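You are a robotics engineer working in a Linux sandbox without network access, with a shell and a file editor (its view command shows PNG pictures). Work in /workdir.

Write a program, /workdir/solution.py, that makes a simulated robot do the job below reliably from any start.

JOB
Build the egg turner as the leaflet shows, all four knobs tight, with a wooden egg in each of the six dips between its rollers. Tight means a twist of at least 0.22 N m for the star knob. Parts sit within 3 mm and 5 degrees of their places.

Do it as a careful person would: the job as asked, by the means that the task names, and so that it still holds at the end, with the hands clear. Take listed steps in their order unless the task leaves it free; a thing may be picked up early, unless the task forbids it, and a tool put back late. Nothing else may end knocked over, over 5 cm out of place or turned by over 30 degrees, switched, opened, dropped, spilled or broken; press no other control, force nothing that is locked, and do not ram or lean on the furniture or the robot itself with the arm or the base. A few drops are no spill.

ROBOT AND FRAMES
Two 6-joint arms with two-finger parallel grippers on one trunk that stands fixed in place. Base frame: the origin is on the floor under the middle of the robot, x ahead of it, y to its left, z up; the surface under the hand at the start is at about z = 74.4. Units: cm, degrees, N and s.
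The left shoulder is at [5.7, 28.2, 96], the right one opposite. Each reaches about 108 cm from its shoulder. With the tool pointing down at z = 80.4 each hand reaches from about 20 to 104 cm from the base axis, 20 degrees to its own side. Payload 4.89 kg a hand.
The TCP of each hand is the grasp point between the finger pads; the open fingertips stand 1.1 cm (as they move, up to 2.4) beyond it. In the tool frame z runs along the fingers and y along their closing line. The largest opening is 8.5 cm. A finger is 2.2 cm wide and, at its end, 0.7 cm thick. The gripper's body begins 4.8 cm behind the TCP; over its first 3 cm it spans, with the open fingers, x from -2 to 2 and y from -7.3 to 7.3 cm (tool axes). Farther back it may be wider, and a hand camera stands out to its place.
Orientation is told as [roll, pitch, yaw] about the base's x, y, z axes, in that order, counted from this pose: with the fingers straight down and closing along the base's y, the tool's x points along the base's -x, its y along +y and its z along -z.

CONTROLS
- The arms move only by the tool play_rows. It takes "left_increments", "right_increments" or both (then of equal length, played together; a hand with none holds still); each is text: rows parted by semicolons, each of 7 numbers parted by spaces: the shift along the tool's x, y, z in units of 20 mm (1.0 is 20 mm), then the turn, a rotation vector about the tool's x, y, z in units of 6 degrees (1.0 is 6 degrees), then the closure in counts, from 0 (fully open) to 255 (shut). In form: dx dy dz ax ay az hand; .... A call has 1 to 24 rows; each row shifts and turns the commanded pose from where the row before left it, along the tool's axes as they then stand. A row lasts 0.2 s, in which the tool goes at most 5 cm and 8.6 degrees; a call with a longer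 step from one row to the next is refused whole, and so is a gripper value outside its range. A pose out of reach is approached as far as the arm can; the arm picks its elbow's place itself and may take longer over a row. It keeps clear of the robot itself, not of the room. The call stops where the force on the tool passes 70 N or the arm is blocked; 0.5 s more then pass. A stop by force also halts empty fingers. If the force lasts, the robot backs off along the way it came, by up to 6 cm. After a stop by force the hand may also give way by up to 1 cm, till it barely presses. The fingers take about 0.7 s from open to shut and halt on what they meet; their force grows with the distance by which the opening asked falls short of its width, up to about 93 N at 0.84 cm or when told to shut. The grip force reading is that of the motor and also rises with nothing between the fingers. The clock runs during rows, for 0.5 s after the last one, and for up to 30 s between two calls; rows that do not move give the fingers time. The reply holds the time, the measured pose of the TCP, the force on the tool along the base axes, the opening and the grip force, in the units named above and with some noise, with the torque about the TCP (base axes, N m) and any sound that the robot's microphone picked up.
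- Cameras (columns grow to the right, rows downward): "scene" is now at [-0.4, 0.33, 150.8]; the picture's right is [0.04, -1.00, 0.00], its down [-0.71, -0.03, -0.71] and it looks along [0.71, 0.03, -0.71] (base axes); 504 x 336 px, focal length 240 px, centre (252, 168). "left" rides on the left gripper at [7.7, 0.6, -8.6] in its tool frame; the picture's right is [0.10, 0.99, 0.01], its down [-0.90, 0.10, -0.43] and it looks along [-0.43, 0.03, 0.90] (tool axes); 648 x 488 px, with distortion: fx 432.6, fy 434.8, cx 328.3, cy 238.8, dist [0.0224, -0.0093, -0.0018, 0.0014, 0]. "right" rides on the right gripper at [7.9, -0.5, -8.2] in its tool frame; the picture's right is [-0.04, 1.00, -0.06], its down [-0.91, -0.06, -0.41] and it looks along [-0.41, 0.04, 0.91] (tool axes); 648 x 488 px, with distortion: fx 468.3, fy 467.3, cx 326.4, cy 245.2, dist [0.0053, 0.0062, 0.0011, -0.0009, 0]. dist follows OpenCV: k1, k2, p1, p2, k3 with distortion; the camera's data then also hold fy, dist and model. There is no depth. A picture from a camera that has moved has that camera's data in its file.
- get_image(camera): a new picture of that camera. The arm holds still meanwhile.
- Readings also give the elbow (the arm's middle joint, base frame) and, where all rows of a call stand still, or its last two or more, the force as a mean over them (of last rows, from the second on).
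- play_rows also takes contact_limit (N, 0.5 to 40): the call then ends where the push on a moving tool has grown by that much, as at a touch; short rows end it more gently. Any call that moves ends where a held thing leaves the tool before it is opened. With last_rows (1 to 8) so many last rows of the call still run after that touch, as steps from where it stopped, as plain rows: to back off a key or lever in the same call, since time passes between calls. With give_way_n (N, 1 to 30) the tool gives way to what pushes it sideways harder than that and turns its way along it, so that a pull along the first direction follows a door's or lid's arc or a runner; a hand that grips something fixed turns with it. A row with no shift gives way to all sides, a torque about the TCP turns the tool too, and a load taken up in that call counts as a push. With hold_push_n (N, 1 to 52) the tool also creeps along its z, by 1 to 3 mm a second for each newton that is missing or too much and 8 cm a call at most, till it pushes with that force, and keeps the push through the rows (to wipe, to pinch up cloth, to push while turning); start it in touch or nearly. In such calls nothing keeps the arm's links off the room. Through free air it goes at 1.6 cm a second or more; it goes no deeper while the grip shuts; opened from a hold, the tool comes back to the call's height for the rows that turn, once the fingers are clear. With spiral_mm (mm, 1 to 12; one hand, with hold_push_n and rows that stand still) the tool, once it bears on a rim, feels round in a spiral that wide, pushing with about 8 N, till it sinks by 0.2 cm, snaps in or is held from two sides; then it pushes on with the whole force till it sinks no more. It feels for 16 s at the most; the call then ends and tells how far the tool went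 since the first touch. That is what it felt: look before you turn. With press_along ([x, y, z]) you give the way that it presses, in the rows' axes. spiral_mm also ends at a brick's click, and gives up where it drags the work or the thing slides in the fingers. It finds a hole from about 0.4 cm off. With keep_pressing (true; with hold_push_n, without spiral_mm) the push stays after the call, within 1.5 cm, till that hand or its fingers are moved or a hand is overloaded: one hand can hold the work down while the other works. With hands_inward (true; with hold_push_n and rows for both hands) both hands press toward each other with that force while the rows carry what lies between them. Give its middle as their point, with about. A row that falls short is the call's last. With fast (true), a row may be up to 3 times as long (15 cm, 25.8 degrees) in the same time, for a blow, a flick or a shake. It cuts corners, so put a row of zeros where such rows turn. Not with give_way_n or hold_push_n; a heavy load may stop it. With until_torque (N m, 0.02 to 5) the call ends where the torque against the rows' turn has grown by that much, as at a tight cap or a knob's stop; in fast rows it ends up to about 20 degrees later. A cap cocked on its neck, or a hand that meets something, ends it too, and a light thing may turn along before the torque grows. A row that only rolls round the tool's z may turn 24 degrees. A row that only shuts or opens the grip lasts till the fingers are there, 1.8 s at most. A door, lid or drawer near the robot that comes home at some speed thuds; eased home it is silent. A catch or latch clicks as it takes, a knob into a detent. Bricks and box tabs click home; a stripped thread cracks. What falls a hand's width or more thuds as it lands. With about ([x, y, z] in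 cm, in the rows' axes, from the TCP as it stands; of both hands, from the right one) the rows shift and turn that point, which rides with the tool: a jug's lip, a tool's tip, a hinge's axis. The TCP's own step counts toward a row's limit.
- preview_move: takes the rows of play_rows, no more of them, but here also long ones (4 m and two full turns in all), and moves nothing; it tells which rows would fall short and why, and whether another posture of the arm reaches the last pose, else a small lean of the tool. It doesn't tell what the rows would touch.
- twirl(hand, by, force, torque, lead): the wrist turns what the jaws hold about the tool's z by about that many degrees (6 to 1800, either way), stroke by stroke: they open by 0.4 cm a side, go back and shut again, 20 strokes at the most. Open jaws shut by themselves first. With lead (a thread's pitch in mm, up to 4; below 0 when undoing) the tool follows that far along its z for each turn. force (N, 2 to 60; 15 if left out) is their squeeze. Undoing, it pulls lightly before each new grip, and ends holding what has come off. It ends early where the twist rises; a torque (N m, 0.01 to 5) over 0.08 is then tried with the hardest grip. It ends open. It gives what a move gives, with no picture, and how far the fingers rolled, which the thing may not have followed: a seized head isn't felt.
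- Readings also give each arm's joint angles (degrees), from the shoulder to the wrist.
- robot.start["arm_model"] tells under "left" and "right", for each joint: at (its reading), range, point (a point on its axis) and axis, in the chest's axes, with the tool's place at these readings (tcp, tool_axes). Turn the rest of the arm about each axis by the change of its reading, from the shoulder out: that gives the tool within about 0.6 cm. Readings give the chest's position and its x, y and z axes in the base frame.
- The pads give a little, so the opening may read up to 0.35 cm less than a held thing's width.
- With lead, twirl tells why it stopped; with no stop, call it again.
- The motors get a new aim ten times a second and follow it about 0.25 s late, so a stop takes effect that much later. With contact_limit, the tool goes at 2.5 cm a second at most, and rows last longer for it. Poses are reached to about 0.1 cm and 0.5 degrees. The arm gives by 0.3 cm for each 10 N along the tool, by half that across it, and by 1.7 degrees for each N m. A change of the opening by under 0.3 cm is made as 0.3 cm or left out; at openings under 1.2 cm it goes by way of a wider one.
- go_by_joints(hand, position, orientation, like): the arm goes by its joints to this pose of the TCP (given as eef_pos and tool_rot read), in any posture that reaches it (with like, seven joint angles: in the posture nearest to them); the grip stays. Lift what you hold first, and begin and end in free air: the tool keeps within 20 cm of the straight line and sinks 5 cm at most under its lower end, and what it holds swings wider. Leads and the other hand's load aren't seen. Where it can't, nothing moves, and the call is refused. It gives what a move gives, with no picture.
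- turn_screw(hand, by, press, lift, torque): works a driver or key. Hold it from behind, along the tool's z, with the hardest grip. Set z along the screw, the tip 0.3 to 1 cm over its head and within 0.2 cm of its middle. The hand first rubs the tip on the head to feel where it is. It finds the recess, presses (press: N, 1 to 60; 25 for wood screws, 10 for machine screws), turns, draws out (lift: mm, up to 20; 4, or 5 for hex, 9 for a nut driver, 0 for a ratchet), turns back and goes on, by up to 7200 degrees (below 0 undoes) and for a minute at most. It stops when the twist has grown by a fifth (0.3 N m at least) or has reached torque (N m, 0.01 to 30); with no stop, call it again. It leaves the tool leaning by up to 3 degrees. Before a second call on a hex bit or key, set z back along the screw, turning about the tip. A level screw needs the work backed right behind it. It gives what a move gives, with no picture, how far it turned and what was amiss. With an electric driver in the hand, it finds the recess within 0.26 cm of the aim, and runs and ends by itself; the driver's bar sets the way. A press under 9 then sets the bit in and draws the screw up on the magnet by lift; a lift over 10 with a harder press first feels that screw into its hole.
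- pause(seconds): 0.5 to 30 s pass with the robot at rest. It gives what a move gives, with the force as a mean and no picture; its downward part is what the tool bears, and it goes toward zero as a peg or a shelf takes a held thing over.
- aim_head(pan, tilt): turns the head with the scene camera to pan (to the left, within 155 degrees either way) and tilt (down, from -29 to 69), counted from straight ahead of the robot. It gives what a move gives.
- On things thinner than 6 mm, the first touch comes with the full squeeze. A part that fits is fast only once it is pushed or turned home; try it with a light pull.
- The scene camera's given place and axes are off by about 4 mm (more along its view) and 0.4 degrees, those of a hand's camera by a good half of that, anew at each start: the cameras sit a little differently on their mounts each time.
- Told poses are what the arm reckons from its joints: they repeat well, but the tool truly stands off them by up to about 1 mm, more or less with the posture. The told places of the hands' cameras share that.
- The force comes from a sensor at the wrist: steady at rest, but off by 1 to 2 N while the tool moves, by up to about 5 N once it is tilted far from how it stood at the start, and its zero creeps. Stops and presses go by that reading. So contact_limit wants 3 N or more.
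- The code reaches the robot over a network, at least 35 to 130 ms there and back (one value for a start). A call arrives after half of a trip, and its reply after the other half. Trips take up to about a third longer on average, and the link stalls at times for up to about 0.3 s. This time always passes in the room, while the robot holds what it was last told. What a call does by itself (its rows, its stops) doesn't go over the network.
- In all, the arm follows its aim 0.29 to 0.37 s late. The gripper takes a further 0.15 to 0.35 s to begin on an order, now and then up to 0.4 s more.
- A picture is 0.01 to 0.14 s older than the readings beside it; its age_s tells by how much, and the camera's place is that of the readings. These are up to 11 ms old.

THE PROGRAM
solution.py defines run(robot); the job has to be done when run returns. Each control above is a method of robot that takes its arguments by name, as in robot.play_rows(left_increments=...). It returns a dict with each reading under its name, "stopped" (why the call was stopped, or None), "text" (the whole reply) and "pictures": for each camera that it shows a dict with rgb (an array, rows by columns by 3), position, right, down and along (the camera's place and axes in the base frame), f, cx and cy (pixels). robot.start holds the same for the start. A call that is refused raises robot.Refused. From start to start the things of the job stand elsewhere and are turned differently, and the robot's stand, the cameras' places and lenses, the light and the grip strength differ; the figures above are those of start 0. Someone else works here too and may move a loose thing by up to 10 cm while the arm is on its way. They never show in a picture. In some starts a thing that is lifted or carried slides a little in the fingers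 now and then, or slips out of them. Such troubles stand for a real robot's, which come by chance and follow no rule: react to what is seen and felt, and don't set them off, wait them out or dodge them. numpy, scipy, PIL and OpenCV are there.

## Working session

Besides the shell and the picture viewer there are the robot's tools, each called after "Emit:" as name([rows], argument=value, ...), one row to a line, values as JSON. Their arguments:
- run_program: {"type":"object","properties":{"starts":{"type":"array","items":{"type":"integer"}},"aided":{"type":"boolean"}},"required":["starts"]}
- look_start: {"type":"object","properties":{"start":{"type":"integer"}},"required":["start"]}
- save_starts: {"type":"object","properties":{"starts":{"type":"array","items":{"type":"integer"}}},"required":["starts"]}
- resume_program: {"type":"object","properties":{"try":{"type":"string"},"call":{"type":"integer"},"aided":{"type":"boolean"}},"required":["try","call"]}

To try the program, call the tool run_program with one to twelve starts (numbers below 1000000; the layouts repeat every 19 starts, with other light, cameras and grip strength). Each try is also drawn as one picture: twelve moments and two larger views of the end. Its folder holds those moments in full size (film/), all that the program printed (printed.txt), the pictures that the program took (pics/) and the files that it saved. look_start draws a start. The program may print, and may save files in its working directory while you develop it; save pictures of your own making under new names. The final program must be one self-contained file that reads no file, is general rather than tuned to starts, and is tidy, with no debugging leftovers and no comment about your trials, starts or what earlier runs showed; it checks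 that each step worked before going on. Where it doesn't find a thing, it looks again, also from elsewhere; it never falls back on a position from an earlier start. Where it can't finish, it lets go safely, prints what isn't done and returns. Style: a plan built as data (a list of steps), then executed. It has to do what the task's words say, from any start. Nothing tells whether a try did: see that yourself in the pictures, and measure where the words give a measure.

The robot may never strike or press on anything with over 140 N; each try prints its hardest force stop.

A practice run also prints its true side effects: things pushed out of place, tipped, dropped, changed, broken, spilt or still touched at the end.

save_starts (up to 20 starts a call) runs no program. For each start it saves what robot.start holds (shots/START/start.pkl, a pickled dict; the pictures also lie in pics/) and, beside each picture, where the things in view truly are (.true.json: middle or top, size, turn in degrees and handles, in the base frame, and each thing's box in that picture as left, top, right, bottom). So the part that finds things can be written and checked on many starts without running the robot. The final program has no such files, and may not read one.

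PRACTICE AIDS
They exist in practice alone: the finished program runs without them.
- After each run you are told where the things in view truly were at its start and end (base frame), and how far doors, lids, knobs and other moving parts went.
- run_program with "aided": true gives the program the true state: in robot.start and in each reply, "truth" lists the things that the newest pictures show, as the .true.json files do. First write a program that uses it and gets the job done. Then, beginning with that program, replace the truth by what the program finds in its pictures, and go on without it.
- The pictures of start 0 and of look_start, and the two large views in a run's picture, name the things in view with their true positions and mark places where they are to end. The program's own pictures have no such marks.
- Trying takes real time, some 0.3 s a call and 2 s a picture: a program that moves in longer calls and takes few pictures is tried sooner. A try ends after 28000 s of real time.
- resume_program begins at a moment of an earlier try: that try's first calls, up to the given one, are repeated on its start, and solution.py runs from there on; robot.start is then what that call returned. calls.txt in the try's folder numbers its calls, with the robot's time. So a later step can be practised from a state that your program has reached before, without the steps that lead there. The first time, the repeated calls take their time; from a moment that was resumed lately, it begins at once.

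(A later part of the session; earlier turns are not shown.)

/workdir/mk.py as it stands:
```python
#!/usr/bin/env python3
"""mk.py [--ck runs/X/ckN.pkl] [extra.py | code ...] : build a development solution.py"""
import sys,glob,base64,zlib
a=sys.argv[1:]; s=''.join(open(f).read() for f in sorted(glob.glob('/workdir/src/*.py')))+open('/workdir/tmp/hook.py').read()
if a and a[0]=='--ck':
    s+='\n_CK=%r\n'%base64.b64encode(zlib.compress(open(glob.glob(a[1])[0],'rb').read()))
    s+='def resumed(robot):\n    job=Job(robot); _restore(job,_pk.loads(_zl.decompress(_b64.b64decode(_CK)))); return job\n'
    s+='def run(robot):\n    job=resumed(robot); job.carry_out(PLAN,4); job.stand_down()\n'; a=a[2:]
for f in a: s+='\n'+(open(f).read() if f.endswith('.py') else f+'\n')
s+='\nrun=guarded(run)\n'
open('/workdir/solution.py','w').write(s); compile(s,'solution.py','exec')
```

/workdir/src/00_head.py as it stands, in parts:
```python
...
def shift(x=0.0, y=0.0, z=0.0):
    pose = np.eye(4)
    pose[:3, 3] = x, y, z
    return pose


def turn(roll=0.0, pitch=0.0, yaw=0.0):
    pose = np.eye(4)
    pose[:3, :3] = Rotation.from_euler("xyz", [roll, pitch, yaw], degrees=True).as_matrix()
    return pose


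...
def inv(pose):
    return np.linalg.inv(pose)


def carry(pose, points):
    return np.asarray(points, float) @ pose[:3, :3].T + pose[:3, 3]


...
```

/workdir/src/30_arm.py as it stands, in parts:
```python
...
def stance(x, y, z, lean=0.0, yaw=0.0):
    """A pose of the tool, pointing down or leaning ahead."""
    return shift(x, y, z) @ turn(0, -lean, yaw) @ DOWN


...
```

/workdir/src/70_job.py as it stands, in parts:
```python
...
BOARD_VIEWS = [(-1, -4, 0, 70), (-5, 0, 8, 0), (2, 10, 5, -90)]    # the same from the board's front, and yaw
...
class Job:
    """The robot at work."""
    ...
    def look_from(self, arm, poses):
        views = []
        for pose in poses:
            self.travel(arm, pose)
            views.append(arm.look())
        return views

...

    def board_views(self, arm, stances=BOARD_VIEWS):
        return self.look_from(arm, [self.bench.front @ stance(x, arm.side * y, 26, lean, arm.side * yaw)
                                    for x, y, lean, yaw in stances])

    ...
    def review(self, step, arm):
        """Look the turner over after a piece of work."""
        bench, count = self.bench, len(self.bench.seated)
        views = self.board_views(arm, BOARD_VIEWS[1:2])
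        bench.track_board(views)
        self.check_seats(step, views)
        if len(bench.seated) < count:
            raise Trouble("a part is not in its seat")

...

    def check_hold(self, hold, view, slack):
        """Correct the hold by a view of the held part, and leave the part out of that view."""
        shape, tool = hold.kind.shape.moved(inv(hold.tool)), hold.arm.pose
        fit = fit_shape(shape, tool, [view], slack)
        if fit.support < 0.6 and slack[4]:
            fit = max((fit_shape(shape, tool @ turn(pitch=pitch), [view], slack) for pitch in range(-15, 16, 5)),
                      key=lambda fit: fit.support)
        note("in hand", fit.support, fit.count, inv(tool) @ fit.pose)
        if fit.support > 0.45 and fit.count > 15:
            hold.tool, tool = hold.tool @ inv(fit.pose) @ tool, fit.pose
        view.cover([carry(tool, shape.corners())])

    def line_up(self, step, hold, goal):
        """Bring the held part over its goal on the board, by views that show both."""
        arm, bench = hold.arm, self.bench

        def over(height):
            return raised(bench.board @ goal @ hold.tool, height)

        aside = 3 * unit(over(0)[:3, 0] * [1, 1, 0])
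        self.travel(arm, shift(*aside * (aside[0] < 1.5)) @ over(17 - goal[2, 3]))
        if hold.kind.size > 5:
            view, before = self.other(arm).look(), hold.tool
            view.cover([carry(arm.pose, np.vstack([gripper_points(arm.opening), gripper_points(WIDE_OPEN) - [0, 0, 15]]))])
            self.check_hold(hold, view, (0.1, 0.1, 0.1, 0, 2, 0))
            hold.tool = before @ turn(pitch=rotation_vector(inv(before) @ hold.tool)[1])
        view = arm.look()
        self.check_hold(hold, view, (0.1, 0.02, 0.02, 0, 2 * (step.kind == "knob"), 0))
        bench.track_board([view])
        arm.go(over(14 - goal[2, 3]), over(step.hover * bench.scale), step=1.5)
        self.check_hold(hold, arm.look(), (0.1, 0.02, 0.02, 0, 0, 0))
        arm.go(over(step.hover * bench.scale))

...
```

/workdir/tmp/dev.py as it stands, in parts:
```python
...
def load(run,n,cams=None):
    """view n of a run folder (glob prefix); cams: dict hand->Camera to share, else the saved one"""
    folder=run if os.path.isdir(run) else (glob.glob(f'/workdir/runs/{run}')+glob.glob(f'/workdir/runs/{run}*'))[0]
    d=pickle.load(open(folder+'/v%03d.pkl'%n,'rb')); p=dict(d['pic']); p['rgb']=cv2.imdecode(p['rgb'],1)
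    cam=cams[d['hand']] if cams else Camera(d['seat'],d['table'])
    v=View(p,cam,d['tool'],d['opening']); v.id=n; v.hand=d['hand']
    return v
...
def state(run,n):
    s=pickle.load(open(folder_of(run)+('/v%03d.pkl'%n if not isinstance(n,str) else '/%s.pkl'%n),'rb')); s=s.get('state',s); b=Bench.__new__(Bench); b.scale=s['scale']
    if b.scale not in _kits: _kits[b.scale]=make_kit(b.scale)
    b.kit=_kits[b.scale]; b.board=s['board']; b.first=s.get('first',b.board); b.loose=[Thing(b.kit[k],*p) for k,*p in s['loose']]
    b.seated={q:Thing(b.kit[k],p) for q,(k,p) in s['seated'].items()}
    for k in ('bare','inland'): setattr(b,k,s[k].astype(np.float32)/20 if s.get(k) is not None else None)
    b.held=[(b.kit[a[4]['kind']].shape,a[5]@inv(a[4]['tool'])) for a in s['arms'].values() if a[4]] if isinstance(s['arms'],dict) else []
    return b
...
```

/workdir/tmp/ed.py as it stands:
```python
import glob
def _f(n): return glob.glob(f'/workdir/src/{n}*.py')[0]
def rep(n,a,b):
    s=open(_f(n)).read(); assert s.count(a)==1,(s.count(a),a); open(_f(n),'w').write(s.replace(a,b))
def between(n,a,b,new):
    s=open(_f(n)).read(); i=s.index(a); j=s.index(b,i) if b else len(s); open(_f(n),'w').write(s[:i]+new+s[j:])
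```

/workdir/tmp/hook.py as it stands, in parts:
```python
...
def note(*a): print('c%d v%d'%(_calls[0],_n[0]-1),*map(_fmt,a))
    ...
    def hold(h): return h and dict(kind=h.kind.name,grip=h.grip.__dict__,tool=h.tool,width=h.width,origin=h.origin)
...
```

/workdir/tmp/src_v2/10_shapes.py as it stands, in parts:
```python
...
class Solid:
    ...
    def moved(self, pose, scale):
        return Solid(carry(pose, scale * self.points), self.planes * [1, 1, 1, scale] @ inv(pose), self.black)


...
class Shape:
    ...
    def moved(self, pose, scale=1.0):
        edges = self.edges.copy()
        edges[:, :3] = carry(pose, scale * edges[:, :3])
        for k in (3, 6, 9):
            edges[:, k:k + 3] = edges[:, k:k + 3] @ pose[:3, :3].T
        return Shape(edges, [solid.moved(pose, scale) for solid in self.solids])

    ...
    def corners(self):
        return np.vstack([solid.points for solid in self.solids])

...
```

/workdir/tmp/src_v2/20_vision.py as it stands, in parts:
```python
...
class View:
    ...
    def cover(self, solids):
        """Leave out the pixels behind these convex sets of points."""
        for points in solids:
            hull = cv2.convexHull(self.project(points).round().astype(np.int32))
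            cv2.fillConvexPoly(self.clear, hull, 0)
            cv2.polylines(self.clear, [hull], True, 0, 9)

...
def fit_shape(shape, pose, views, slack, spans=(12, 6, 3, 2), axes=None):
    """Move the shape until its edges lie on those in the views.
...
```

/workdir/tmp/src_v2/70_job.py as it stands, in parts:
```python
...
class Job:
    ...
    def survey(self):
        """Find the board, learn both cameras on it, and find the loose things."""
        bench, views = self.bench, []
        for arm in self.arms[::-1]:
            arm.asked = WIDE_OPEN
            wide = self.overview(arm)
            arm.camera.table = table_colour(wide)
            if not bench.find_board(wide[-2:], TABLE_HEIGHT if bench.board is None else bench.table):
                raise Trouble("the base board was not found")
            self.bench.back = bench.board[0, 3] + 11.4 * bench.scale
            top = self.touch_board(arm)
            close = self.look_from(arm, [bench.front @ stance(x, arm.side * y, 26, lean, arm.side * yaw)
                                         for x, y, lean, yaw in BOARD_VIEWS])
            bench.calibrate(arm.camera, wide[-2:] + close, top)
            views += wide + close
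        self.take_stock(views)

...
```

View /workdir/tmp/a.png

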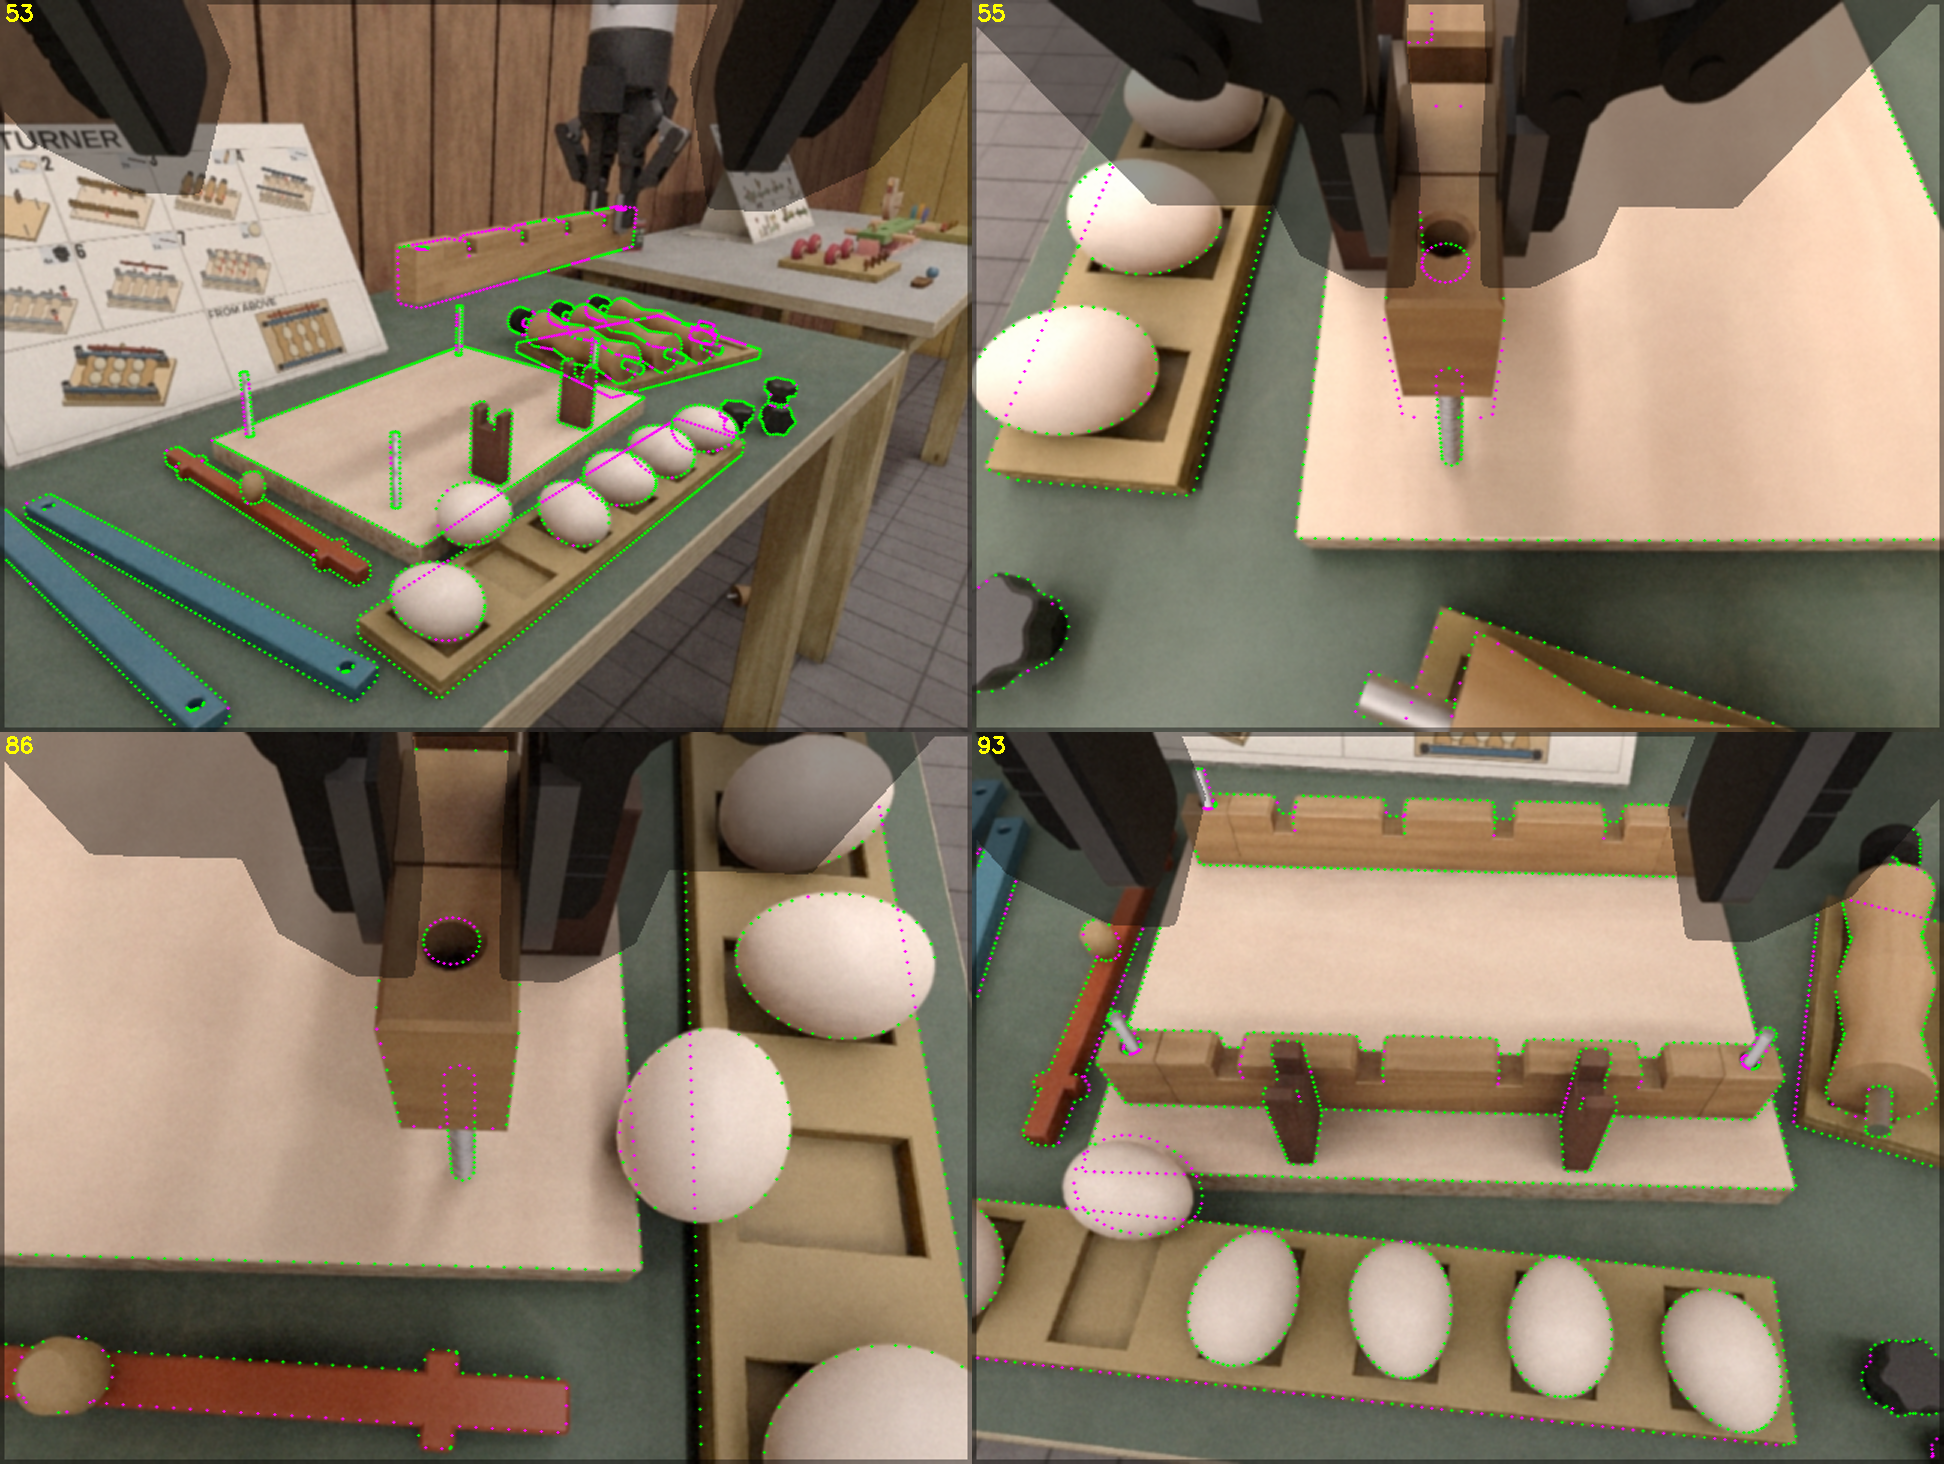

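```bash
cd /workdir && python3 - <<'EOF'
exec(open('/workdir/tmp/ed.py').read())
between('70','    def check_hold','    def line_up','''    def check_hold(self, hold, view, slack):
        """Correct the hold by a view of the held part, and leave the part out of that view."""
        shape, tool = hold.kind.shape.moved(inv(hold.tool)), hold.arm.pose
        fit = fit_shape(shape, tool, [view], slack)
        if fit.support < 0.75:
            slack = np.maximum(slack, (0, 0, 0.05, 0, 0, 0))
            slid = max((fit_shape(shape, tool @ shift(x) @ turn(pitch=pitch), [view], slack)
                        for x in np.arange(-0.9, 1, 0.3) for pitch in ((-12, -6, 0, 6, 12) if slack[4] else (0,))),
                       key=lambda fit: fit.support * fit.count)
            fit = slid if slid.support > fit.support + 0.15 else fit
        note("in hand", fit.support, fit.count, inv(tool) @ fit.pose)
        if fit.support > 0.45 and fit.count > 15:
            hold.tool, tool = hold.tool @ inv(fit.pose) @ tool, fit.pose
        view.cover([carry(tool, shape.corners())])

''')
rep('70','''    def board_views(self, arm, stances=BOARD_VIEWS):''','''    def board_views(self, arm):''')
rep('70','for x, y, lean, yaw in stances])','for x, y, lean, yaw in BOARD_VIEWS])')
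rep('70','self.board_views(arm, BOARD_VIEWS[1:2])','self.look_from(arm, [bench.front @ stance(2, 0, 29, 14)])')
EOF
python3 - <<'EOF'
exec(open('/workdir/tmp/dev.py').read())
class A: pass
for n in (51,52,54,55,57,85,86,91,92):
    v=load('025',n); b=state('025',n); h=A(); h.kind=b.kit['rail']; h.arm=A(); h.arm.pose=v.tool; h.tool=inv(b.held[0][1])@v.tool
    Job.check_hold(None,h,v,(.1,.02,.02,0,0,0))
EOF
```

```text
c0 v-1 in hand 0.90 56 <-0.42 0.00 -0.05 | -0.00 0.00 -0.00>
c0 v-1 in hand 0.91 55 <-0.51 -0.00 -0.02 | 0.00 0.00 0.00>
c0 v-1 in hand 0.91 55 <-0.45 0.05 -0.08 | 0.00 0.00 0.00>
c0 v-1 in hand 0.92 55 <-0.44 0.00 -0.07 | -0.00 0.00 -0.00>
c0 v-1 in hand 0.90 56 <-0.46 0.01 -0.08 | -0.00 0.00 -0.00>
c0 v-1 in hand 0.87 58 <-0.09 0.01 -0.01 | -0.00 0.00 0.00>
c0 v-1 in hand 0.89 58 <0.07 0.00 -0.00 | 0.00 0.00 0.00>
c0 v-1 in hand 0.85 56 <-0.19 0.00 -0.01 | -0.00 0.00 -0.00>
c0 v-1 in hand 0.86 56 <0.08 -0.02 -0.00 | -0.00 0.00 0.00>
```

```bash
cd /workdir && ./mk.py && df -h /workdir | tail -1 && du -sh runs
```

```text
/dev/vda        252G  2.9G   79G   4% /
1.4G	runs
```

Emit:
run_program(starts=[58,59,60,62,63,70,71,72])

```text
start 58: the program ran to its end; ended at 758 s after 351 calls; force stops 0; side effects: none; picture: runs/026_start58/film.png
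truly, at the start (base frame, cm): turner base board middle [87.7, 3.0, 77.5], turned -97.0 degrees; notched rail middle [85.4, 61.1, 75.7], turned 9.0 degrees; blue keeper strip middle [88.9, 38.1, 74.5], turned -17.0 degrees; notched rail middle [80.5, 51.0, 75.7], turned 20.0 degrees; blue keeper strip middle [85.4, 32.0, 74.5], turned -21.0 degrees; red push bar middle [82.1, 25.6, 75.5], turned -16.0 degrees; beech roller middle [85.5, -18.2, 76.6], turned -96.0 degrees; beech roller middle [84.9, -24.2, 76.6], turned -96.0 degrees; beech roller middle [84.2, -30.2, 76.6], turned -96.0 degrees; beech roller middle [83.6, -36.2, 76.6], turned -96.0 degrees; white wooden egg middle [67.6, 21.5, 76.4], turned 87.0 degrees; white wooden egg middle [67.2, 15.7, 76.4], turned 63.0 degrees; white wooden egg middle [66.9, 9.8, 76.4], turned 87.0 degrees; white wooden egg middle [66.6, 3.9, 76.4], turned -93.0 degrees; white wooden egg middle [66.2, -1.9, 76.4], turned 67.0 degrees; white wooden egg middle [65.9, -7.8, 76.4], turned -70.0 degrees
truly, at the end (base frame, cm): turner base board middle [87.7, 2.9, 77.5], turned -97.0 degrees; notched rail middle [94.2, 2.1, 77.4], turned -97.0 degrees; blue keeper strip middle [78.6, 4.1, 79.6], turned -97.0 degrees; notched rail middle [78.6, 4.1, 77.4], turned -97.0 degrees; blue keeper strip middle [17.0, 1.6, 5.5], turned -81.0 degrees; red push bar middle [82.1, 25.6, 75.5], turned -16.0 degrees; beech roller middle [86.4, -5.8, 78.4], turned -97.0 degrees; beech roller middle [87.1, 0.1, 78.4], turned -97.0 degrees; beech roller middle [87.9, 5.9, 78.4], turned -97.0 degrees; beech roller middle [88.5, 11.7, 78.4], turned -97.0 degrees; white wooden egg middle [67.6, 21.5, 76.4], turned 87.0 degrees; white wooden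 egg middle [67.2, 15.7, 76.4], turned 63.0 degrees; white wooden egg middle [66.9, 9.8, 76.4], turned 87.0 degrees; white wooden egg middle [66.6, 3.9, 76.4], turned -93.0 degrees; white wooden egg middle [66.2, -1.9, 76.4], turned 67.0 degrees; white wooden egg middle [66.0, -7.7, 76.4], turned -73.0 degrees

start 59: the program ran to its end; ended at 928 s after 411 calls; force stops 0; side effects: none; picture: runs/026_start59/film.png
truly, at the start (base frame, cm): turner base board middle [86.2, 7.9, 77.9], turned 97.0 degrees; notched rail middle [78.5, 57.3, 75.9], turned -2.0 degrees; blue keeper strip middle [86.7, 42.5, 74.6], turned 7.0 degrees; notched rail middle [77.8, 47.0, 75.9], turned 9.0 degrees; blue keeper strip middle [76.5, 34.7, 74.6], turned 5.0 degrees; red push bar middle [84.0, 29.3, 75.7], turned 8.0 degrees; beech roller middle [89.9, -17.9, 76.9], turned -74.0 degrees; beech roller middle [91.7, -24.4, 76.9], turned -75.0 degrees; beech roller middle [93.5, -30.8, 76.9], turned -74.0 degrees; beech roller middle [95.3, -37.3, 76.9], turned -74.0 degrees; white wooden egg middle [68.5, -18.2, 76.0], turned -77.0 degrees; white wooden egg middle [67.9, 15.9, 76.6], turned -100.0 degrees; white wooden egg middle [67.4, 9.3, 76.6], turned -74.0 degrees; white wooden egg middle [67.4, 2.9, 76.6], turned 91.0 degrees; white wooden egg middle [67.5, -3.6, 76.6], turned 91.0 degrees; white wooden egg middle [67.6, -10.1, 76.6], turned -66.0 degrees
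truly, at the end (base frame, cm): turner base board middle [85.3, 8.0, 77.9], turned 98.0 degrees; notched rail middle [95.4, 9.3, 77.8], turned -82.0 degrees; blue keeper strip middle [86.7, 42.5, 74.6], turned 7.0 degrees; notched rail middle [78.1, 7.0, 77.8], turned -82.0 degrees; blue keeper strip middle [76.5, 34.7, 74.6], turned 5.0 degrees; red push bar middle [84.0, 29.3, 75.7], turned 8.0 degrees; beech roller middle [90.2, -18.0, 77.2], turned -74.0 degrees; beech roller middle [91.7, -24.4, 76.9], turned -75.0 degrees; beech roller middle [93.5, -30.8, 76.9], turned -74.0 degrees; beech roller middle [95.3, -37.3, 76.9], turned -74.0 degrees; white wooden egg middle [68.5, -18.2, 76.0], turned -77.0 degrees; white wooden egg middle [67.9, 15.9, 76.6], turned -100.0 degrees; white wooden egg middle [67.4, 9.3, 76.6], turned -74.0 degrees; white wooden egg middle [67.4, 2.9, 76.6], turned 91.0 degrees; white wooden egg middle [67.5, -3.6, 76.6], turned 91.0 degrees; white wooden egg middle [67.6, -10.1, 76.6], turned -66.0 degrees

start 60: the program ran to its end; ended at 2275 s after 1218 calls; force stops 0; side effects: none; picture: runs/026_start60/film.png
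truly, at the start (base frame, cm): turner base board middle [85.2, 6.9, 77.6], turned 97.0 degrees; notched rail middle [90.6, 48.6, 75.5], turned 174.0 degrees; blue keeper strip middle [84.1, 40.4, 74.2], turned 6.0 degrees; notched rail middle [83.8, 58.9, 75.5], turned 179.0 degrees; blue keeper strip middle [80.1, 35.8, 74.2], turned 7.0 degrees; red push bar middle [85.0, 27.3, 75.3], turned 5.0 degrees; beech roller middle [89.1, -17.9, 76.6], turned -102.0 degrees; beech roller middle [87.7, -24.7, 76.6], turned -102.0 degrees; beech roller middle [86.3, -31.4, 76.6], turned -102.0 degrees; beech roller middle [84.9, -38.2, 76.6], turned -102.0 degrees; white wooden egg middle [65.5, 26.2, 76.3], turned -64.0 degrees; white wooden egg middle [65.8, 19.4, 76.3], turned 86.0 degrees; white wooden egg middle [66.1, 12.7, 76.3], turned -96.0 degrees; white wooden egg middle [66.3, 6.1, 76.3], turned 107.0 degrees; white wooden egg middle [66.6, -0.6, 76.3], turned -84.0 degrees; white wooden egg middle [66.2, -7.4, 76.3], turned 112.0 degrees
truly, at the end (base frame, cm): turner base board middle [81.9, 4.5, 77.6], turned 92.0 degrees; notched rail middle [74.4, 4.1, 77.5], turned 92.0 degrees; blue keeper strip middle [74.5, 4.2, 80.0], turned -88.0 degrees; notched rail middle [92.4, 4.9, 77.5], turned 92.0 degrees; blue keeper strip middle [92.4, 4.9, 80.0], turned -88.0 degrees; red push bar middle [71.8, 4.1, 82.1], turned -88.0 degrees; beech roller middle [82.4, -5.7, 78.6], turned 92.0 degrees; beech roller middle [82.3, 1.1, 78.6], turned 92.0 degrees; beech roller middle [82.0, 7.8, 78.6], turned 92.0 degrees; beech roller middle [81.9, 14.6, 78.6], turned 92.0 degrees; white wooden egg middle [79.2, 11.1, 80.5], turned 93.0 degrees; white wooden egg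 middle [86.8, 4.6, 80.5], turned 93.0 degrees; white wooden egg middle [87.1, -2.1, 80.5], turned 93.0 degrees; white wooden egg middle [86.6, 11.3, 80.5], turned 95.0 degrees; white wooden egg middle [79.5, -2.4, 80.6], turned 94.0 degrees; white wooden egg middle [79.4, 4.3, 80.5], turned 92.0 degrees

start 62: the program ran to its end; ended at 6616 s after 4812 calls; force stops 0; side effects: none; picture: runs/026_start62/film.png
truly, at the start (base frame, cm): turner base board middle [88.2, 1.5, 78.6], turned -87.0 degrees; notched rail middle [86.0, 55.9, 76.7], turned -30.0 degrees; blue keeper strip middle [80.6, 34.5, 75.5], turned 8.0 degrees; notched rail middle [86.7, 40.4, 76.7], turned 5.0 degrees; blue keeper strip middle [75.6, 28.9, 75.5], turned 3.0 degrees; red push bar middle [88.0, 25.1, 76.5], turned -160.0 degrees; beech roller middle [93.1, -23.1, 77.7], turned -88.0 degrees; beech roller middle [93.3, -29.6, 77.7], turned -88.0 degrees; beech roller middle [93.5, -36.0, 77.7], turned -88.0 degrees; beech roller middle [93.7, -42.4, 77.7], turned -88.0 degrees; white wooden egg middle [68.5, 23.8, 76.9], turned -75.0 degrees; white wooden egg middle [68.9, 12.0, 77.5], turned 71.0 degrees; white wooden egg middle [69.0, 5.7, 77.5], turned 72.0 degrees; white wooden egg middle [69.2, -0.5, 77.5], turned 79.0 degrees; white wooden egg middle [69.2, -6.8, 77.5], turned 121.0 degrees; white wooden egg middle [69.4, -12.9, 77.5], turned 91.0 degrees
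truly, at the end (base frame, cm): turner base board middle [89.6, 0.8, 78.6], turned -91.0 degrees; notched rail middle [96.5, 0.7, 78.5], turned -91.0 degrees; blue keeper strip middle [79.9, 1.1, 80.9], turned -91.0 degrees; notched rail middle [79.8, 1.0, 78.5], turned -91.0 degrees; blue keeper strip middle [96.5, 0.8, 80.9], turned -91.0 degrees; red push bar middle [99.1, 0.6, 82.8], turned -91.0 degrees; beech roller middle [89.2, -8.5, 79.6], turned -91.0 degrees; beech roller middle [89.5, 4.0, 79.6], turned -91.0 degrees; beech roller middle [89.3, -2.3, 79.6], turned -91.0 degrees; beech roller middle [89.6, 10.1, 79.6], turned -91.0 degrees; white wooden egg middle [85.0, -5.3, 81.4], turned -94.0 degrees; white wooden egg middle [85.2, 7.1, 81.5], turned -92.0 degrees; white wooden egg middle [85.1, 0.9, 81.4], turned -91.0 degrees; white wooden egg middle [91.9, -5.4, 81.4], turned -91.0 degrees; white wooden egg middle [92.2, 7.0, 81.5], turned -91.0 degrees; white wooden egg middle [92.1, 0.8, 81.5], turned -93.0 degrees

start 63: the program ran to its end; ended at 2423 s after 1359 calls; force stops 0; side effects: none; picture: runs/026_start63/film.png
truly, at the start (base frame, cm): turner base board middle [86.2, 2.7, 77.7], turned -93.0 degrees; notched rail middle [79.7, 51.0, 75.7], turned -150.0 degrees; blue keeper strip middle [74.6, 33.9, 74.4], turned 9.0 degrees; notched rail middle [78.5, 38.3, 75.7], turned 8.0 degrees; blue keeper strip middle [77.1, 28.0, 74.4], turned 0.0 degrees; red push bar middle [86.2, 23.8, 75.5], turned 2.0 degrees; beech roller middle [87.2, -25.5, 76.7], turned -58.0 degrees; beech roller middle [90.8, -31.2, 76.7], turned -58.0 degrees; beech roller middle [94.3, -36.9, 76.7], turned -58.0 degrees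; beech roller middle [97.9, -42.6, 76.7], turned -58.0 degrees; white wooden egg middle [68.9, 19.1, 76.5], turned 113.0 degrees; white wooden egg middle [68.3, 12.6, 76.5], turned -119.0 degrees; white wooden egg middle [67.6, 6.2, 76.5], turned -96.0 degrees; white wooden egg middle [66.9, -0.3, 76.5], turned 84.0 degrees; white wooden egg middle [66.3, -6.8, 76.5], turned 90.0 degrees; white wooden egg middle [65.6, -13.3, 76.5], turned 84.0 degrees
truly, at the end (base frame, cm): turner base board middle [84.6, 2.6, 77.7], turned -93.0 degrees; notched rail middle [91.8, 2.2, 77.6], turned 87.0 degrees; blue keeper strip middle [91.8, 2.3, 80.1], turned -93.0 degrees; notched rail middle [74.3, 3.1, 77.6], turned -93.0 degrees; blue keeper strip middle [74.4, 3.2, 80.1], turned -93.0 degrees; red push bar middle [86.2, 23.8, 75.5], turned 2.0 degrees; beech roller middle [84.9, 12.3, 78.8], turned -93.0 degrees; beech roller middle [84.4, 5.8, 78.8], turned -93.0 degrees; beech roller middle [84.2, -0.7, 78.8], turned -93.0 degrees; beech roller middle [83.8, -7.2, 78.8], turned -93.0 degrees; white wooden egg middle [68.9, 19.1, 76.5], turned 113.0 degrees; white wooden egg middle [68.3, 12.6, 76.5], turned -119.0 degrees; white wooden egg middle [67.6, 6.2, 76.5], turned -96.0 degrees; white wooden egg middle [66.9, -0.3, 76.5], turned 84.0 degrees; white wooden egg middle [66.3, -6.8, 76.5], turned 90.0 degrees; white wooden egg middle [65.6, -13.3, 76.5], turned 84.0 degrees

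start 70: the program ran to its end; ended at 2046 s after 1115 calls; force stops 0; side effects: none; picture: runs/026_start70/film.png
truly, at the start (base frame, cm): turner base board middle [89.3, 5.1, 77.3], turned -93.0 degrees; notched rail middle [88.7, 23.4, 75.6], turned 176.0 degrees; blue keeper strip middle [85.0, 35.1, 74.4], turned 0.0 degrees; notched rail middle [86.0, 39.6, 75.6], turned 2.0 degrees; blue keeper strip middle [87.6, 29.2, 74.4], turned -9.0 degrees; red push bar middle [106.5, 44.9, 75.4], turned 3.0 degrees; beech roller middle [91.2, -19.2, 75.9], turned -87.0 degrees; beech roller middle [91.4, -29.7, 76.5], turned -88.0 degrees; beech roller middle [91.7, -35.7, 76.5], turned -88.0 degrees; beech roller middle [91.9, -41.7, 76.5], turned -88.0 degrees; white wooden egg middle [70.9, 26.3, 75.7], turned 18.0 degrees; white wooden egg middle [67.9, 13.2, 76.2], turned -58.0 degrees; white wooden egg middle [68.2, 7.2, 76.2], turned 124.0 degrees; white wooden egg middle [68.7, 1.4, 76.2], turned 94.0 degrees; white wooden egg middle [69.2, -4.4, 76.2], turned -64.0 degrees; white wooden egg middle [69.6, -10.3, 76.2], turned -98.0 degrees
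truly, at the end (base frame, cm): turner base board middle [86.4, 6.7, 77.3], turned -88.0 degrees; notched rail middle [92.9, 6.9, 77.2], turned 92.0 degrees; blue keeper strip middle [92.8, 6.9, 79.5], turned -88.0 degrees; notched rail middle [77.1, 6.4, 77.2], turned -88.0 degrees; blue keeper strip middle [77.2, 6.5, 79.5], turned -88.0 degrees; red push bar middle [95.3, 7.1, 81.3], turned -88.0 degrees; beech roller middle [86.0, 15.5, 78.3], turned -88.0 degrees; beech roller middle [86.3, -2.1, 78.3], turned -88.0 degrees; beech roller middle [86.4, 3.7, 78.3], turned -88.0 degrees; beech roller middle [86.1, 9.6, 78.3], turned -88.0 degrees; white wooden egg middle [88.4, 12.6, 80.0], turned -86.0 degrees; white wooden egg middle [82.3, 0.7, 80.0], turned -84.0 degrees; white wooden egg middle [82.2, 6.5, 79.9], turned -94.0 degrees; white wooden egg middle [82.0, 12.5, 80.0], turned -88.0 degrees; white wooden egg middle [88.7, 6.7, 80.0], turned -89.0 degrees; white wooden egg middle [88.9, 0.9, 80.1], turned -89.0 degrees

start 71: the program ran to its end; ended at 2250 s after 1239 calls; force stops 0; side effects: none; picture: runs/026_start71/film.png
truly, at the start (base frame, cm): turner base board middle [81.2, 3.6, 76.7], turned 98.0 degrees; notched rail middle [70.6, 44.7, 74.9], turned 28.0 degrees; blue keeper strip middle [70.6, 37.3, 73.7], turned 15.0 degrees; notched rail middle [70.5, 57.2, 74.9], turned -8.0 degrees; blue keeper strip middle [79.0, 31.4, 73.7], turned 13.0 degrees; red push bar middle [87.3, 28.8, 74.7], turned 7.0 degrees; beech roller middle [90.3, -20.8, 75.8], turned -83.0 degrees; beech roller middle [91.1, -26.7, 75.8], turned -83.0 degrees; beech roller middle [91.8, -32.6, 75.8], turned -83.0 degrees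; beech roller middle [92.6, -38.4, 75.8], turned -83.0 degrees; white wooden egg middle [62.3, 19.2, 75.6], turned 96.0 degrees; white wooden egg middle [62.9, 13.4, 75.6], turned -86.0 degrees; white wooden egg middle [63.5, 7.7, 75.6], turned 96.0 degrees; white wooden egg middle [64.1, 2.0, 75.6], turned 96.0 degrees; white wooden egg middle [64.7, -3.7, 75.6], turned -83.0 degrees; white wooden egg middle [65.3, -9.4, 75.6], turned 100.0 degrees
truly, at the end (base frame, cm): turner base board middle [79.1, 2.6, 76.7], turned 98.0 degrees; notched rail middle [72.7, 1.8, 76.6], turned -82.0 degrees; blue keeper strip middle [72.7, 1.7, 78.7], turned -82.0 degrees; notched rail middle [88.0, 3.7, 76.6], turned -82.0 degrees; blue keeper strip middle [87.9, 3.8, 78.7], turned -83.0 degrees; red push bar middle [70.4, 1.4, 80.5], turned 97.0 degrees; beech roller middle [78.0, 11.2, 77.6], turned 97.0 degrees; beech roller middle [80.4, -6.0, 77.6], turned 97.0 degrees; beech roller middle [79.6, -0.2, 77.6], turned 97.0 degrees; beech roller middle [78.8, 5.4, 77.6], turned 97.0 degrees; white wooden egg middle [76.9, 2.4, 79.2], turned 93.0 degrees; white wooden egg middle [77.6, -3.4, 79.2], turned 93.0 degrees; white wooden egg middle [83.2, 3.1, 79.2], turned 101.0 degrees; white wooden egg middle [82.5, 8.8, 79.0], turned 96.0 degrees; white wooden egg middle [76.1, 8.0, 79.2], turned 97.0 degrees; white wooden egg middle [84.0, -2.6, 79.1], turned 92.0 degrees

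start 72: the program ran to its end; ended at 2649 s after 1551 calls; force stops 0; side effects: none; picture: runs/026_start72/film.png
truly, at the start (base frame, cm): turner base board middle [94.1, 5.1, 77.4], turned -85.0 degrees; notched rail middle [93.1, 48.2, 75.6], turned -16.0 degrees; blue keeper strip middle [79.4, 41.6, 74.3], turned -13.0 degrees; notched rail middle [82.8, 58.3, 75.6], turned 175.0 degrees; blue keeper strip middle [89.4, 33.2, 74.3], turned -9.0 degrees; red push bar middle [90.4, 24.5, 75.4], turned 1.0 degrees; beech roller middle [93.6, -20.2, 76.5], turned -86.0 degrees; beech roller middle [94.0, -26.4, 76.5], turned -86.0 degrees; beech roller middle [94.4, -32.5, 76.5], turned -86.0 degrees; beech roller middle [94.8, -38.7, 76.5], turned -86.0 degrees; white wooden egg middle [70.7, 24.2, 76.3], turned 120.0 degrees; white wooden egg middle [71.9, 18.4, 76.3], turned 96.0 degrees; white wooden egg middle [73.2, 12.5, 76.3], turned 82.0 degrees; white wooden egg middle [74.5, 6.7, 76.3], turned 102.0 degrees; white wooden egg middle [75.8, 0.9, 76.3], turned 82.0 degrees; white wooden egg middle [71.9, -27.0, 75.7], turned -30.0 degrees
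truly, at the end (base frame, cm): turner base board middle [96.7, 4.3, 77.4], turned -101.0 degrees; notched rail middle [103.2, 3.0, 77.3], turned -101.0 degrees; blue keeper strip middle [103.3, 3.1, 79.5], turned -101.0 degrees; notched rail middle [87.4, 6.1, 77.3], turned 79.0 degrees; blue keeper strip middle [87.5, 6.0, 79.5], turned -101.0 degrees; red push bar middle [105.7, 2.7, 81.4], turned -101.0 degrees; beech roller middle [94.7, -4.5, 78.3], turned -101.0 degrees; beech roller middle [95.8, 1.5, 78.3], turned -101.0 degrees; beech roller middle [96.9, 7.4, 78.3], turned -101.0 degrees; beech roller middle [98.0, 13.2, 78.3], turned -101.0 degrees; white wooden egg middle [100.1, 9.8, 80.1], turned -101.0 degrees; white wooden egg middle [98.3, 4.0, 79.9], turned 76.0 degrees; white wooden egg middle [91.2, -0.8, 80.0], turned -101.0 degrees; white wooden egg middle [92.3, 5.2, 80.1], turned -100.0 degrees; white wooden egg middle [93.0, 11.1, 80.0], turned 79.0 degrees; white wooden egg middle [97.8, -2.0, 80.0], turned -101.0 degrees
```

```bash
cd /workdir; cat > sum.sh <<'EOF'
#!/bin/bash
for d in /workdir/runs/$1*; do echo "== $(basename $d) $(grep CHECKPOINT $d/printed.txt | tail -1 | cut -c1-70)"; grep -E -B1 "Setback" $d/printed.txt | grep -v '^--' | cut -c1-130; grep -E "OFF COURSE|Not done|nudge [a-z]* \[|is built" $d/printed.txt | cut -c1-150 | head -12; grep -A30 CRASH $d/printed.txt | grep -v '^ *$' | tail -6; done
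EOF
chmod +x sum.sh; ./sum.sh 026
```

```text
== 026_start58 c350 v123 == CHECKPOINT stand_down  clock 733.00 12:14
c204 v57 REPLY play_rows None [heard: thud, thud]
Setback: the strip slipped out of the fingers.
c230 v68 == CHECKPOINT mount strip clock 449.10 12:08
Setback: no strip was found that can be taken.
c254 v79 == CHECKPOINT mount strip clock 505.80 12:10
Setback: no strip was found that can be taken.
c278 v90 == CHECKPOINT mount strip clock 563.50 12:11
Setback: no strip was found that can be taken.
c302 v101 == CHECKPOINT mount strip clock 619.60 12:12
Setback: no strip was found that can be taken.
c326 v112 == CHECKPOINT mount strip clock 675.40 12:13
Setback: no strip was found that can be taken.
c350 v123 == CHECKPOINT mount strip clock 733.00 12:14
Setback: no strip was found that can be taken.
Not done: two keeper strips over the studs.
Not done: four star knobs, tight.
Not done: the push bar in the posts, handle up.
Not done: an egg in each dip.
== 026_start59 c404 v149 == CHECKPOINT stand_down  clock 907.30 12:15
Setback: the base board was not found.
Setback: the base board was not found.
Setback: the base board was not found.
c116 v41 in hand 0.93 33 <-0.01 0.06 0.00 | -0.00 0.00 0.00>
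Setback: the board is not where it was.
c164 v59 in hand 0.94 32 <0.06 0.02 0.00 | -0.00 0.00 0.00>
Setback: the board is not where it was.
c212 v77 in hand 0.85 33 <-0.03 0.05 0.01 | -0.00 0.00 0.00>
Setback: the board is not where it was.
c260 v95 in hand 0.91 33 <0.00 0.03 0.00 | -0.00 0.00 -0.00>
Setback: the board is not where it was.
c308 v113 in hand 0.81 33 <-0.03 0.06 0.07 | -0.00 0.00 0.00>
Setback: the board is not where it was.
c356 v131 in hand 0.93 32 <0.09 0.04 0.01 | -0.00 0.00 0.00>
Setback: the board is not where it was.
c404 v149 in hand 0.76 34 <-0.04 0.05 0.07 | 0.00 0.00 0.00>
Setback: the board is not where it was.
Not done: four rollers in the notches, wheels by the posts.
Not done: two keeper strips over the studs.
Not done: four star knobs, tight.
Not done: the push bar in the posts, handle up.
Not done: an egg in each dip.
== 026_start60 c1217 v180 == CHECKPOINT stand_down  clock 2270.90 12:53
Setback: the base board was not found.
Setback: the base board was not found.
Setback: the base board was not found.
c69 v27 REPLY play_rows stopped in row 4 (left hand): the held thing left the tool; the commanded pose is now the measured one []
Setback: the rail slipped out of the fingers.
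c329 v99 width 2.80 2.87
Setback: the knob is off its stud.
c925 v126    seat knob [-13.50 -9.70] True 0.63 23 <-0.71 -0.16 0.00 | 0.00 0.00 -110.07>
Setback: a part is not in its seat.
c168 v59 nudge roller [9.30 -1.40 4.70 90] [-0.25 0.03 -0.00] left 0.08
c244 v79 nudge roller [3.10 -1.40 4.70 90] [-0.17 -0.01 -0.01] left 0.34
The egg turner is built and loaded.
== 026_start62 c4811 v251 == CHECKPOINT stand_down  clock 6612.10 15:46
c256 v73 width 2.60 2.66
Setback: the knob is off its stud.
c737 v92    torque -0.01
Setback: the knob does not get tight.
c1167 v104    torque 0.02
Setback: the knob does not get tight.
c1783 v123    torque -0.11
Setback: the knob does not get tight.
c2406 v135    torque 0.23
Setback: the knob does not get tight.
c2785 v154 width 2.60 2.66
Setback: the knob is off its stud.
c3183 v166    torque -0.12
Setback: the knob does not get tight.
c3597 v178    torque 0.14
Setback: the knob does not get tight.
c4051 v190    torque 0.16
Setback: the knob does not get tight.
c4485 v202    torque 0.20
Setback: the knob does not get tight.
The egg turner is built and loaded.
== 026_start63 c1358 v219 == CHECKPOINT stand_down  clock 2389.80 13:07
c204 v60 == CHECKPOINT mount strip clock 378.60 12:08
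Setback: no strip was found that can be taken.
c256 v81 follow knob 0.02 14 <0.02 0.03 0.04 | -0.14 0.07 0.01>
Setback: the knob is no longer where it was.
c433 v109 pull 0.53 -0.61
Setback: the knob does not go into its seat.
c874 v133    torque 0.00
Setback: the knob does not get tight.
c1215 v153 == CHECKPOINT mount knob clock 2056.50 13:01
Setback: no knob was found that can be taken.
c1238 v164 == CHECKPOINT mount knob clock 2089.10 13:02
Setback: no knob was found that can be taken.
c1262 v175 == CHECKPOINT mount knob clock 2148.80 13:03
Setback: no knob was found that can be taken.
c1286 v186 == CHECKPOINT mount knob clock 2206.90 13:04
Setback: no knob was found that can be taken.
c1310 v197 == CHECKPOINT mount knob clock 2268.00 13:05
Setback: no knob was found that can be taken.
c1334 v208 == CHECKPOINT mount knob clock 2327.60 13:06
Setback: no knob was found that can be taken.
c1358 v219 == CHECKPOINT mount knob clock 2389.80 13:07
Setback: no knob was found that can be taken.
c130 v40 nudge roller [-3.10 -1.40 4.70 90] [0.36 0.04 0.00] left 0.41
c320 v99 OFF COURSE left <-0.59 -4.17 -0.11 | 6.92 3.89 -59.08> [81.27 [-7.78 -7.17 3.28 -24.49]]
c343 v101 OFF COURSE left <-0.93 -3.04 -0.17 | 4.81 2.27 -59.72> [81.29 [-7.49 -4.93 2.29 -24.82]]
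c366 v103 OFF COURSE left <-1.09 -2.89 -0.22 | 5.02 2.42 -59.73> [81.31 [-7.61 -4.84 2.25 -24.83]]
c389 v105 OFF COURSE left <-0.86 -3.52 -0.07 | 5.08 2.64 -60.16> [81.28 [-7.48 -4.85 2.30 -25.31]]
c412 v107 OFF COURSE left <-1.06 -3.00 -0.07 | 4.83 2.32 -59.59> [81.33 [-7.59 -4.63 2.18 -25.19]]
c435 v109 OFF COURSE left <-18.09 37.04 -7.36 | 4.00 0.64 -41.30> [77.10 [-37.64 -4.67 -2.15 24.70]]
Not done: four star knobs, tight.
Not done: the push bar in the posts, handle up.
Not done: an egg in each dip.
== 026_start70 c1114 v157 == CHECKPOINT stand_down  clock 2042.20 12:51
c496 v77 follow knob 0.00 45 <-0.00 -0.00 0.00 | 0.00 0.00 -0.00>
Setback: the knob is no longer where it was.
c873 v106    torque 0.27
Setback: the knob is off its stud.
c758 v103 nudge roller [9.30 -1.40 4.70 90] [0.17 -0.09 -0.01] right 0.66
c986 v125 nudge bar [0 9.40 6.20 0] [-0.18 0.02 -0.00] left 1.58
The egg turner is built and loaded.
== 026_start71 c1238 v144 == CHECKPOINT stand_down  clock 2246.00 12:58
c1069 v94 follow bar 0.21 151 <0.02 -0.45 0.00 | 0.00 0.00 -0.02>
Setback: the bar is no longer where it was.
c1044 v89 nudge roller [9.30 -1.40 4.70 90] [0.19 -0.09 -0.02] left 0.51
c1056 v91 nudge roller [3.10 -1.40 4.70 90] [0.22 -0.08 -0.02] left 0.62
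The egg turner is built and loaded.
== 026_start72 c1550 v204 == CHECKPOINT stand_down  clock 2645.00 13:10
c231 v71 follow knob 0.00 48 <0.00 -0.00 -0.00 | 0.00 0.00 0.00>
Setback: the knob is no longer where it was.
c295 v91 width 2.52 2.55
Setback: the knob is off its stud.
c1196 v144 width 2.52 2.55
Setback: the knob is off its stud.
c1374 v156 tight 0.42 2.69
Setback: the board is not where it was.
c751 v111 nudge roller [-9.30 -1.40 4.70 90] [0.24 0.04 0.04] left 0.61
c762 v113 nudge roller [-3.10 -1.40 4.70 90] [0.27 0.01 0.02] left 0.70
c773 v115 nudge roller [3.10 -1.40 4.70 90] [0.29 -0.07 0.00] left 0.75
c784 v117 nudge roller [9.30 -1.40 4.70 90] [0.25 -0.10 -0.00] right 0.74
c848 v125 OFF COURSE right <0.01 -0.34 0.06 | -2.38 -0.16 -6.96> [81.30 [15.81 14.95 -11.67 -37.14]]
c851 v126 nudge roller [-9.30 -1.40 4.70 90] [0.22 0.07 0.04] left 0.65
c1113 v130 nudge roller [-9.30 -1.40 4.70 90] [0.27 0.18 0.03] left 0.62
c1154 v137 nudge roller [-3.10 -1.40 4.70 90] [0.25 -0.02 0.02] left 0.75
c1166 v139 nudge roller [9.30 -1.40 4.70 90] [0.25 -0.09 -0.00] right 0.73
c1178 v141 nudge roller [3.10 -1.40 4.70 90] [0.26 -0.01 -0.00] left 0.74
The egg turner is built and loaded.
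```

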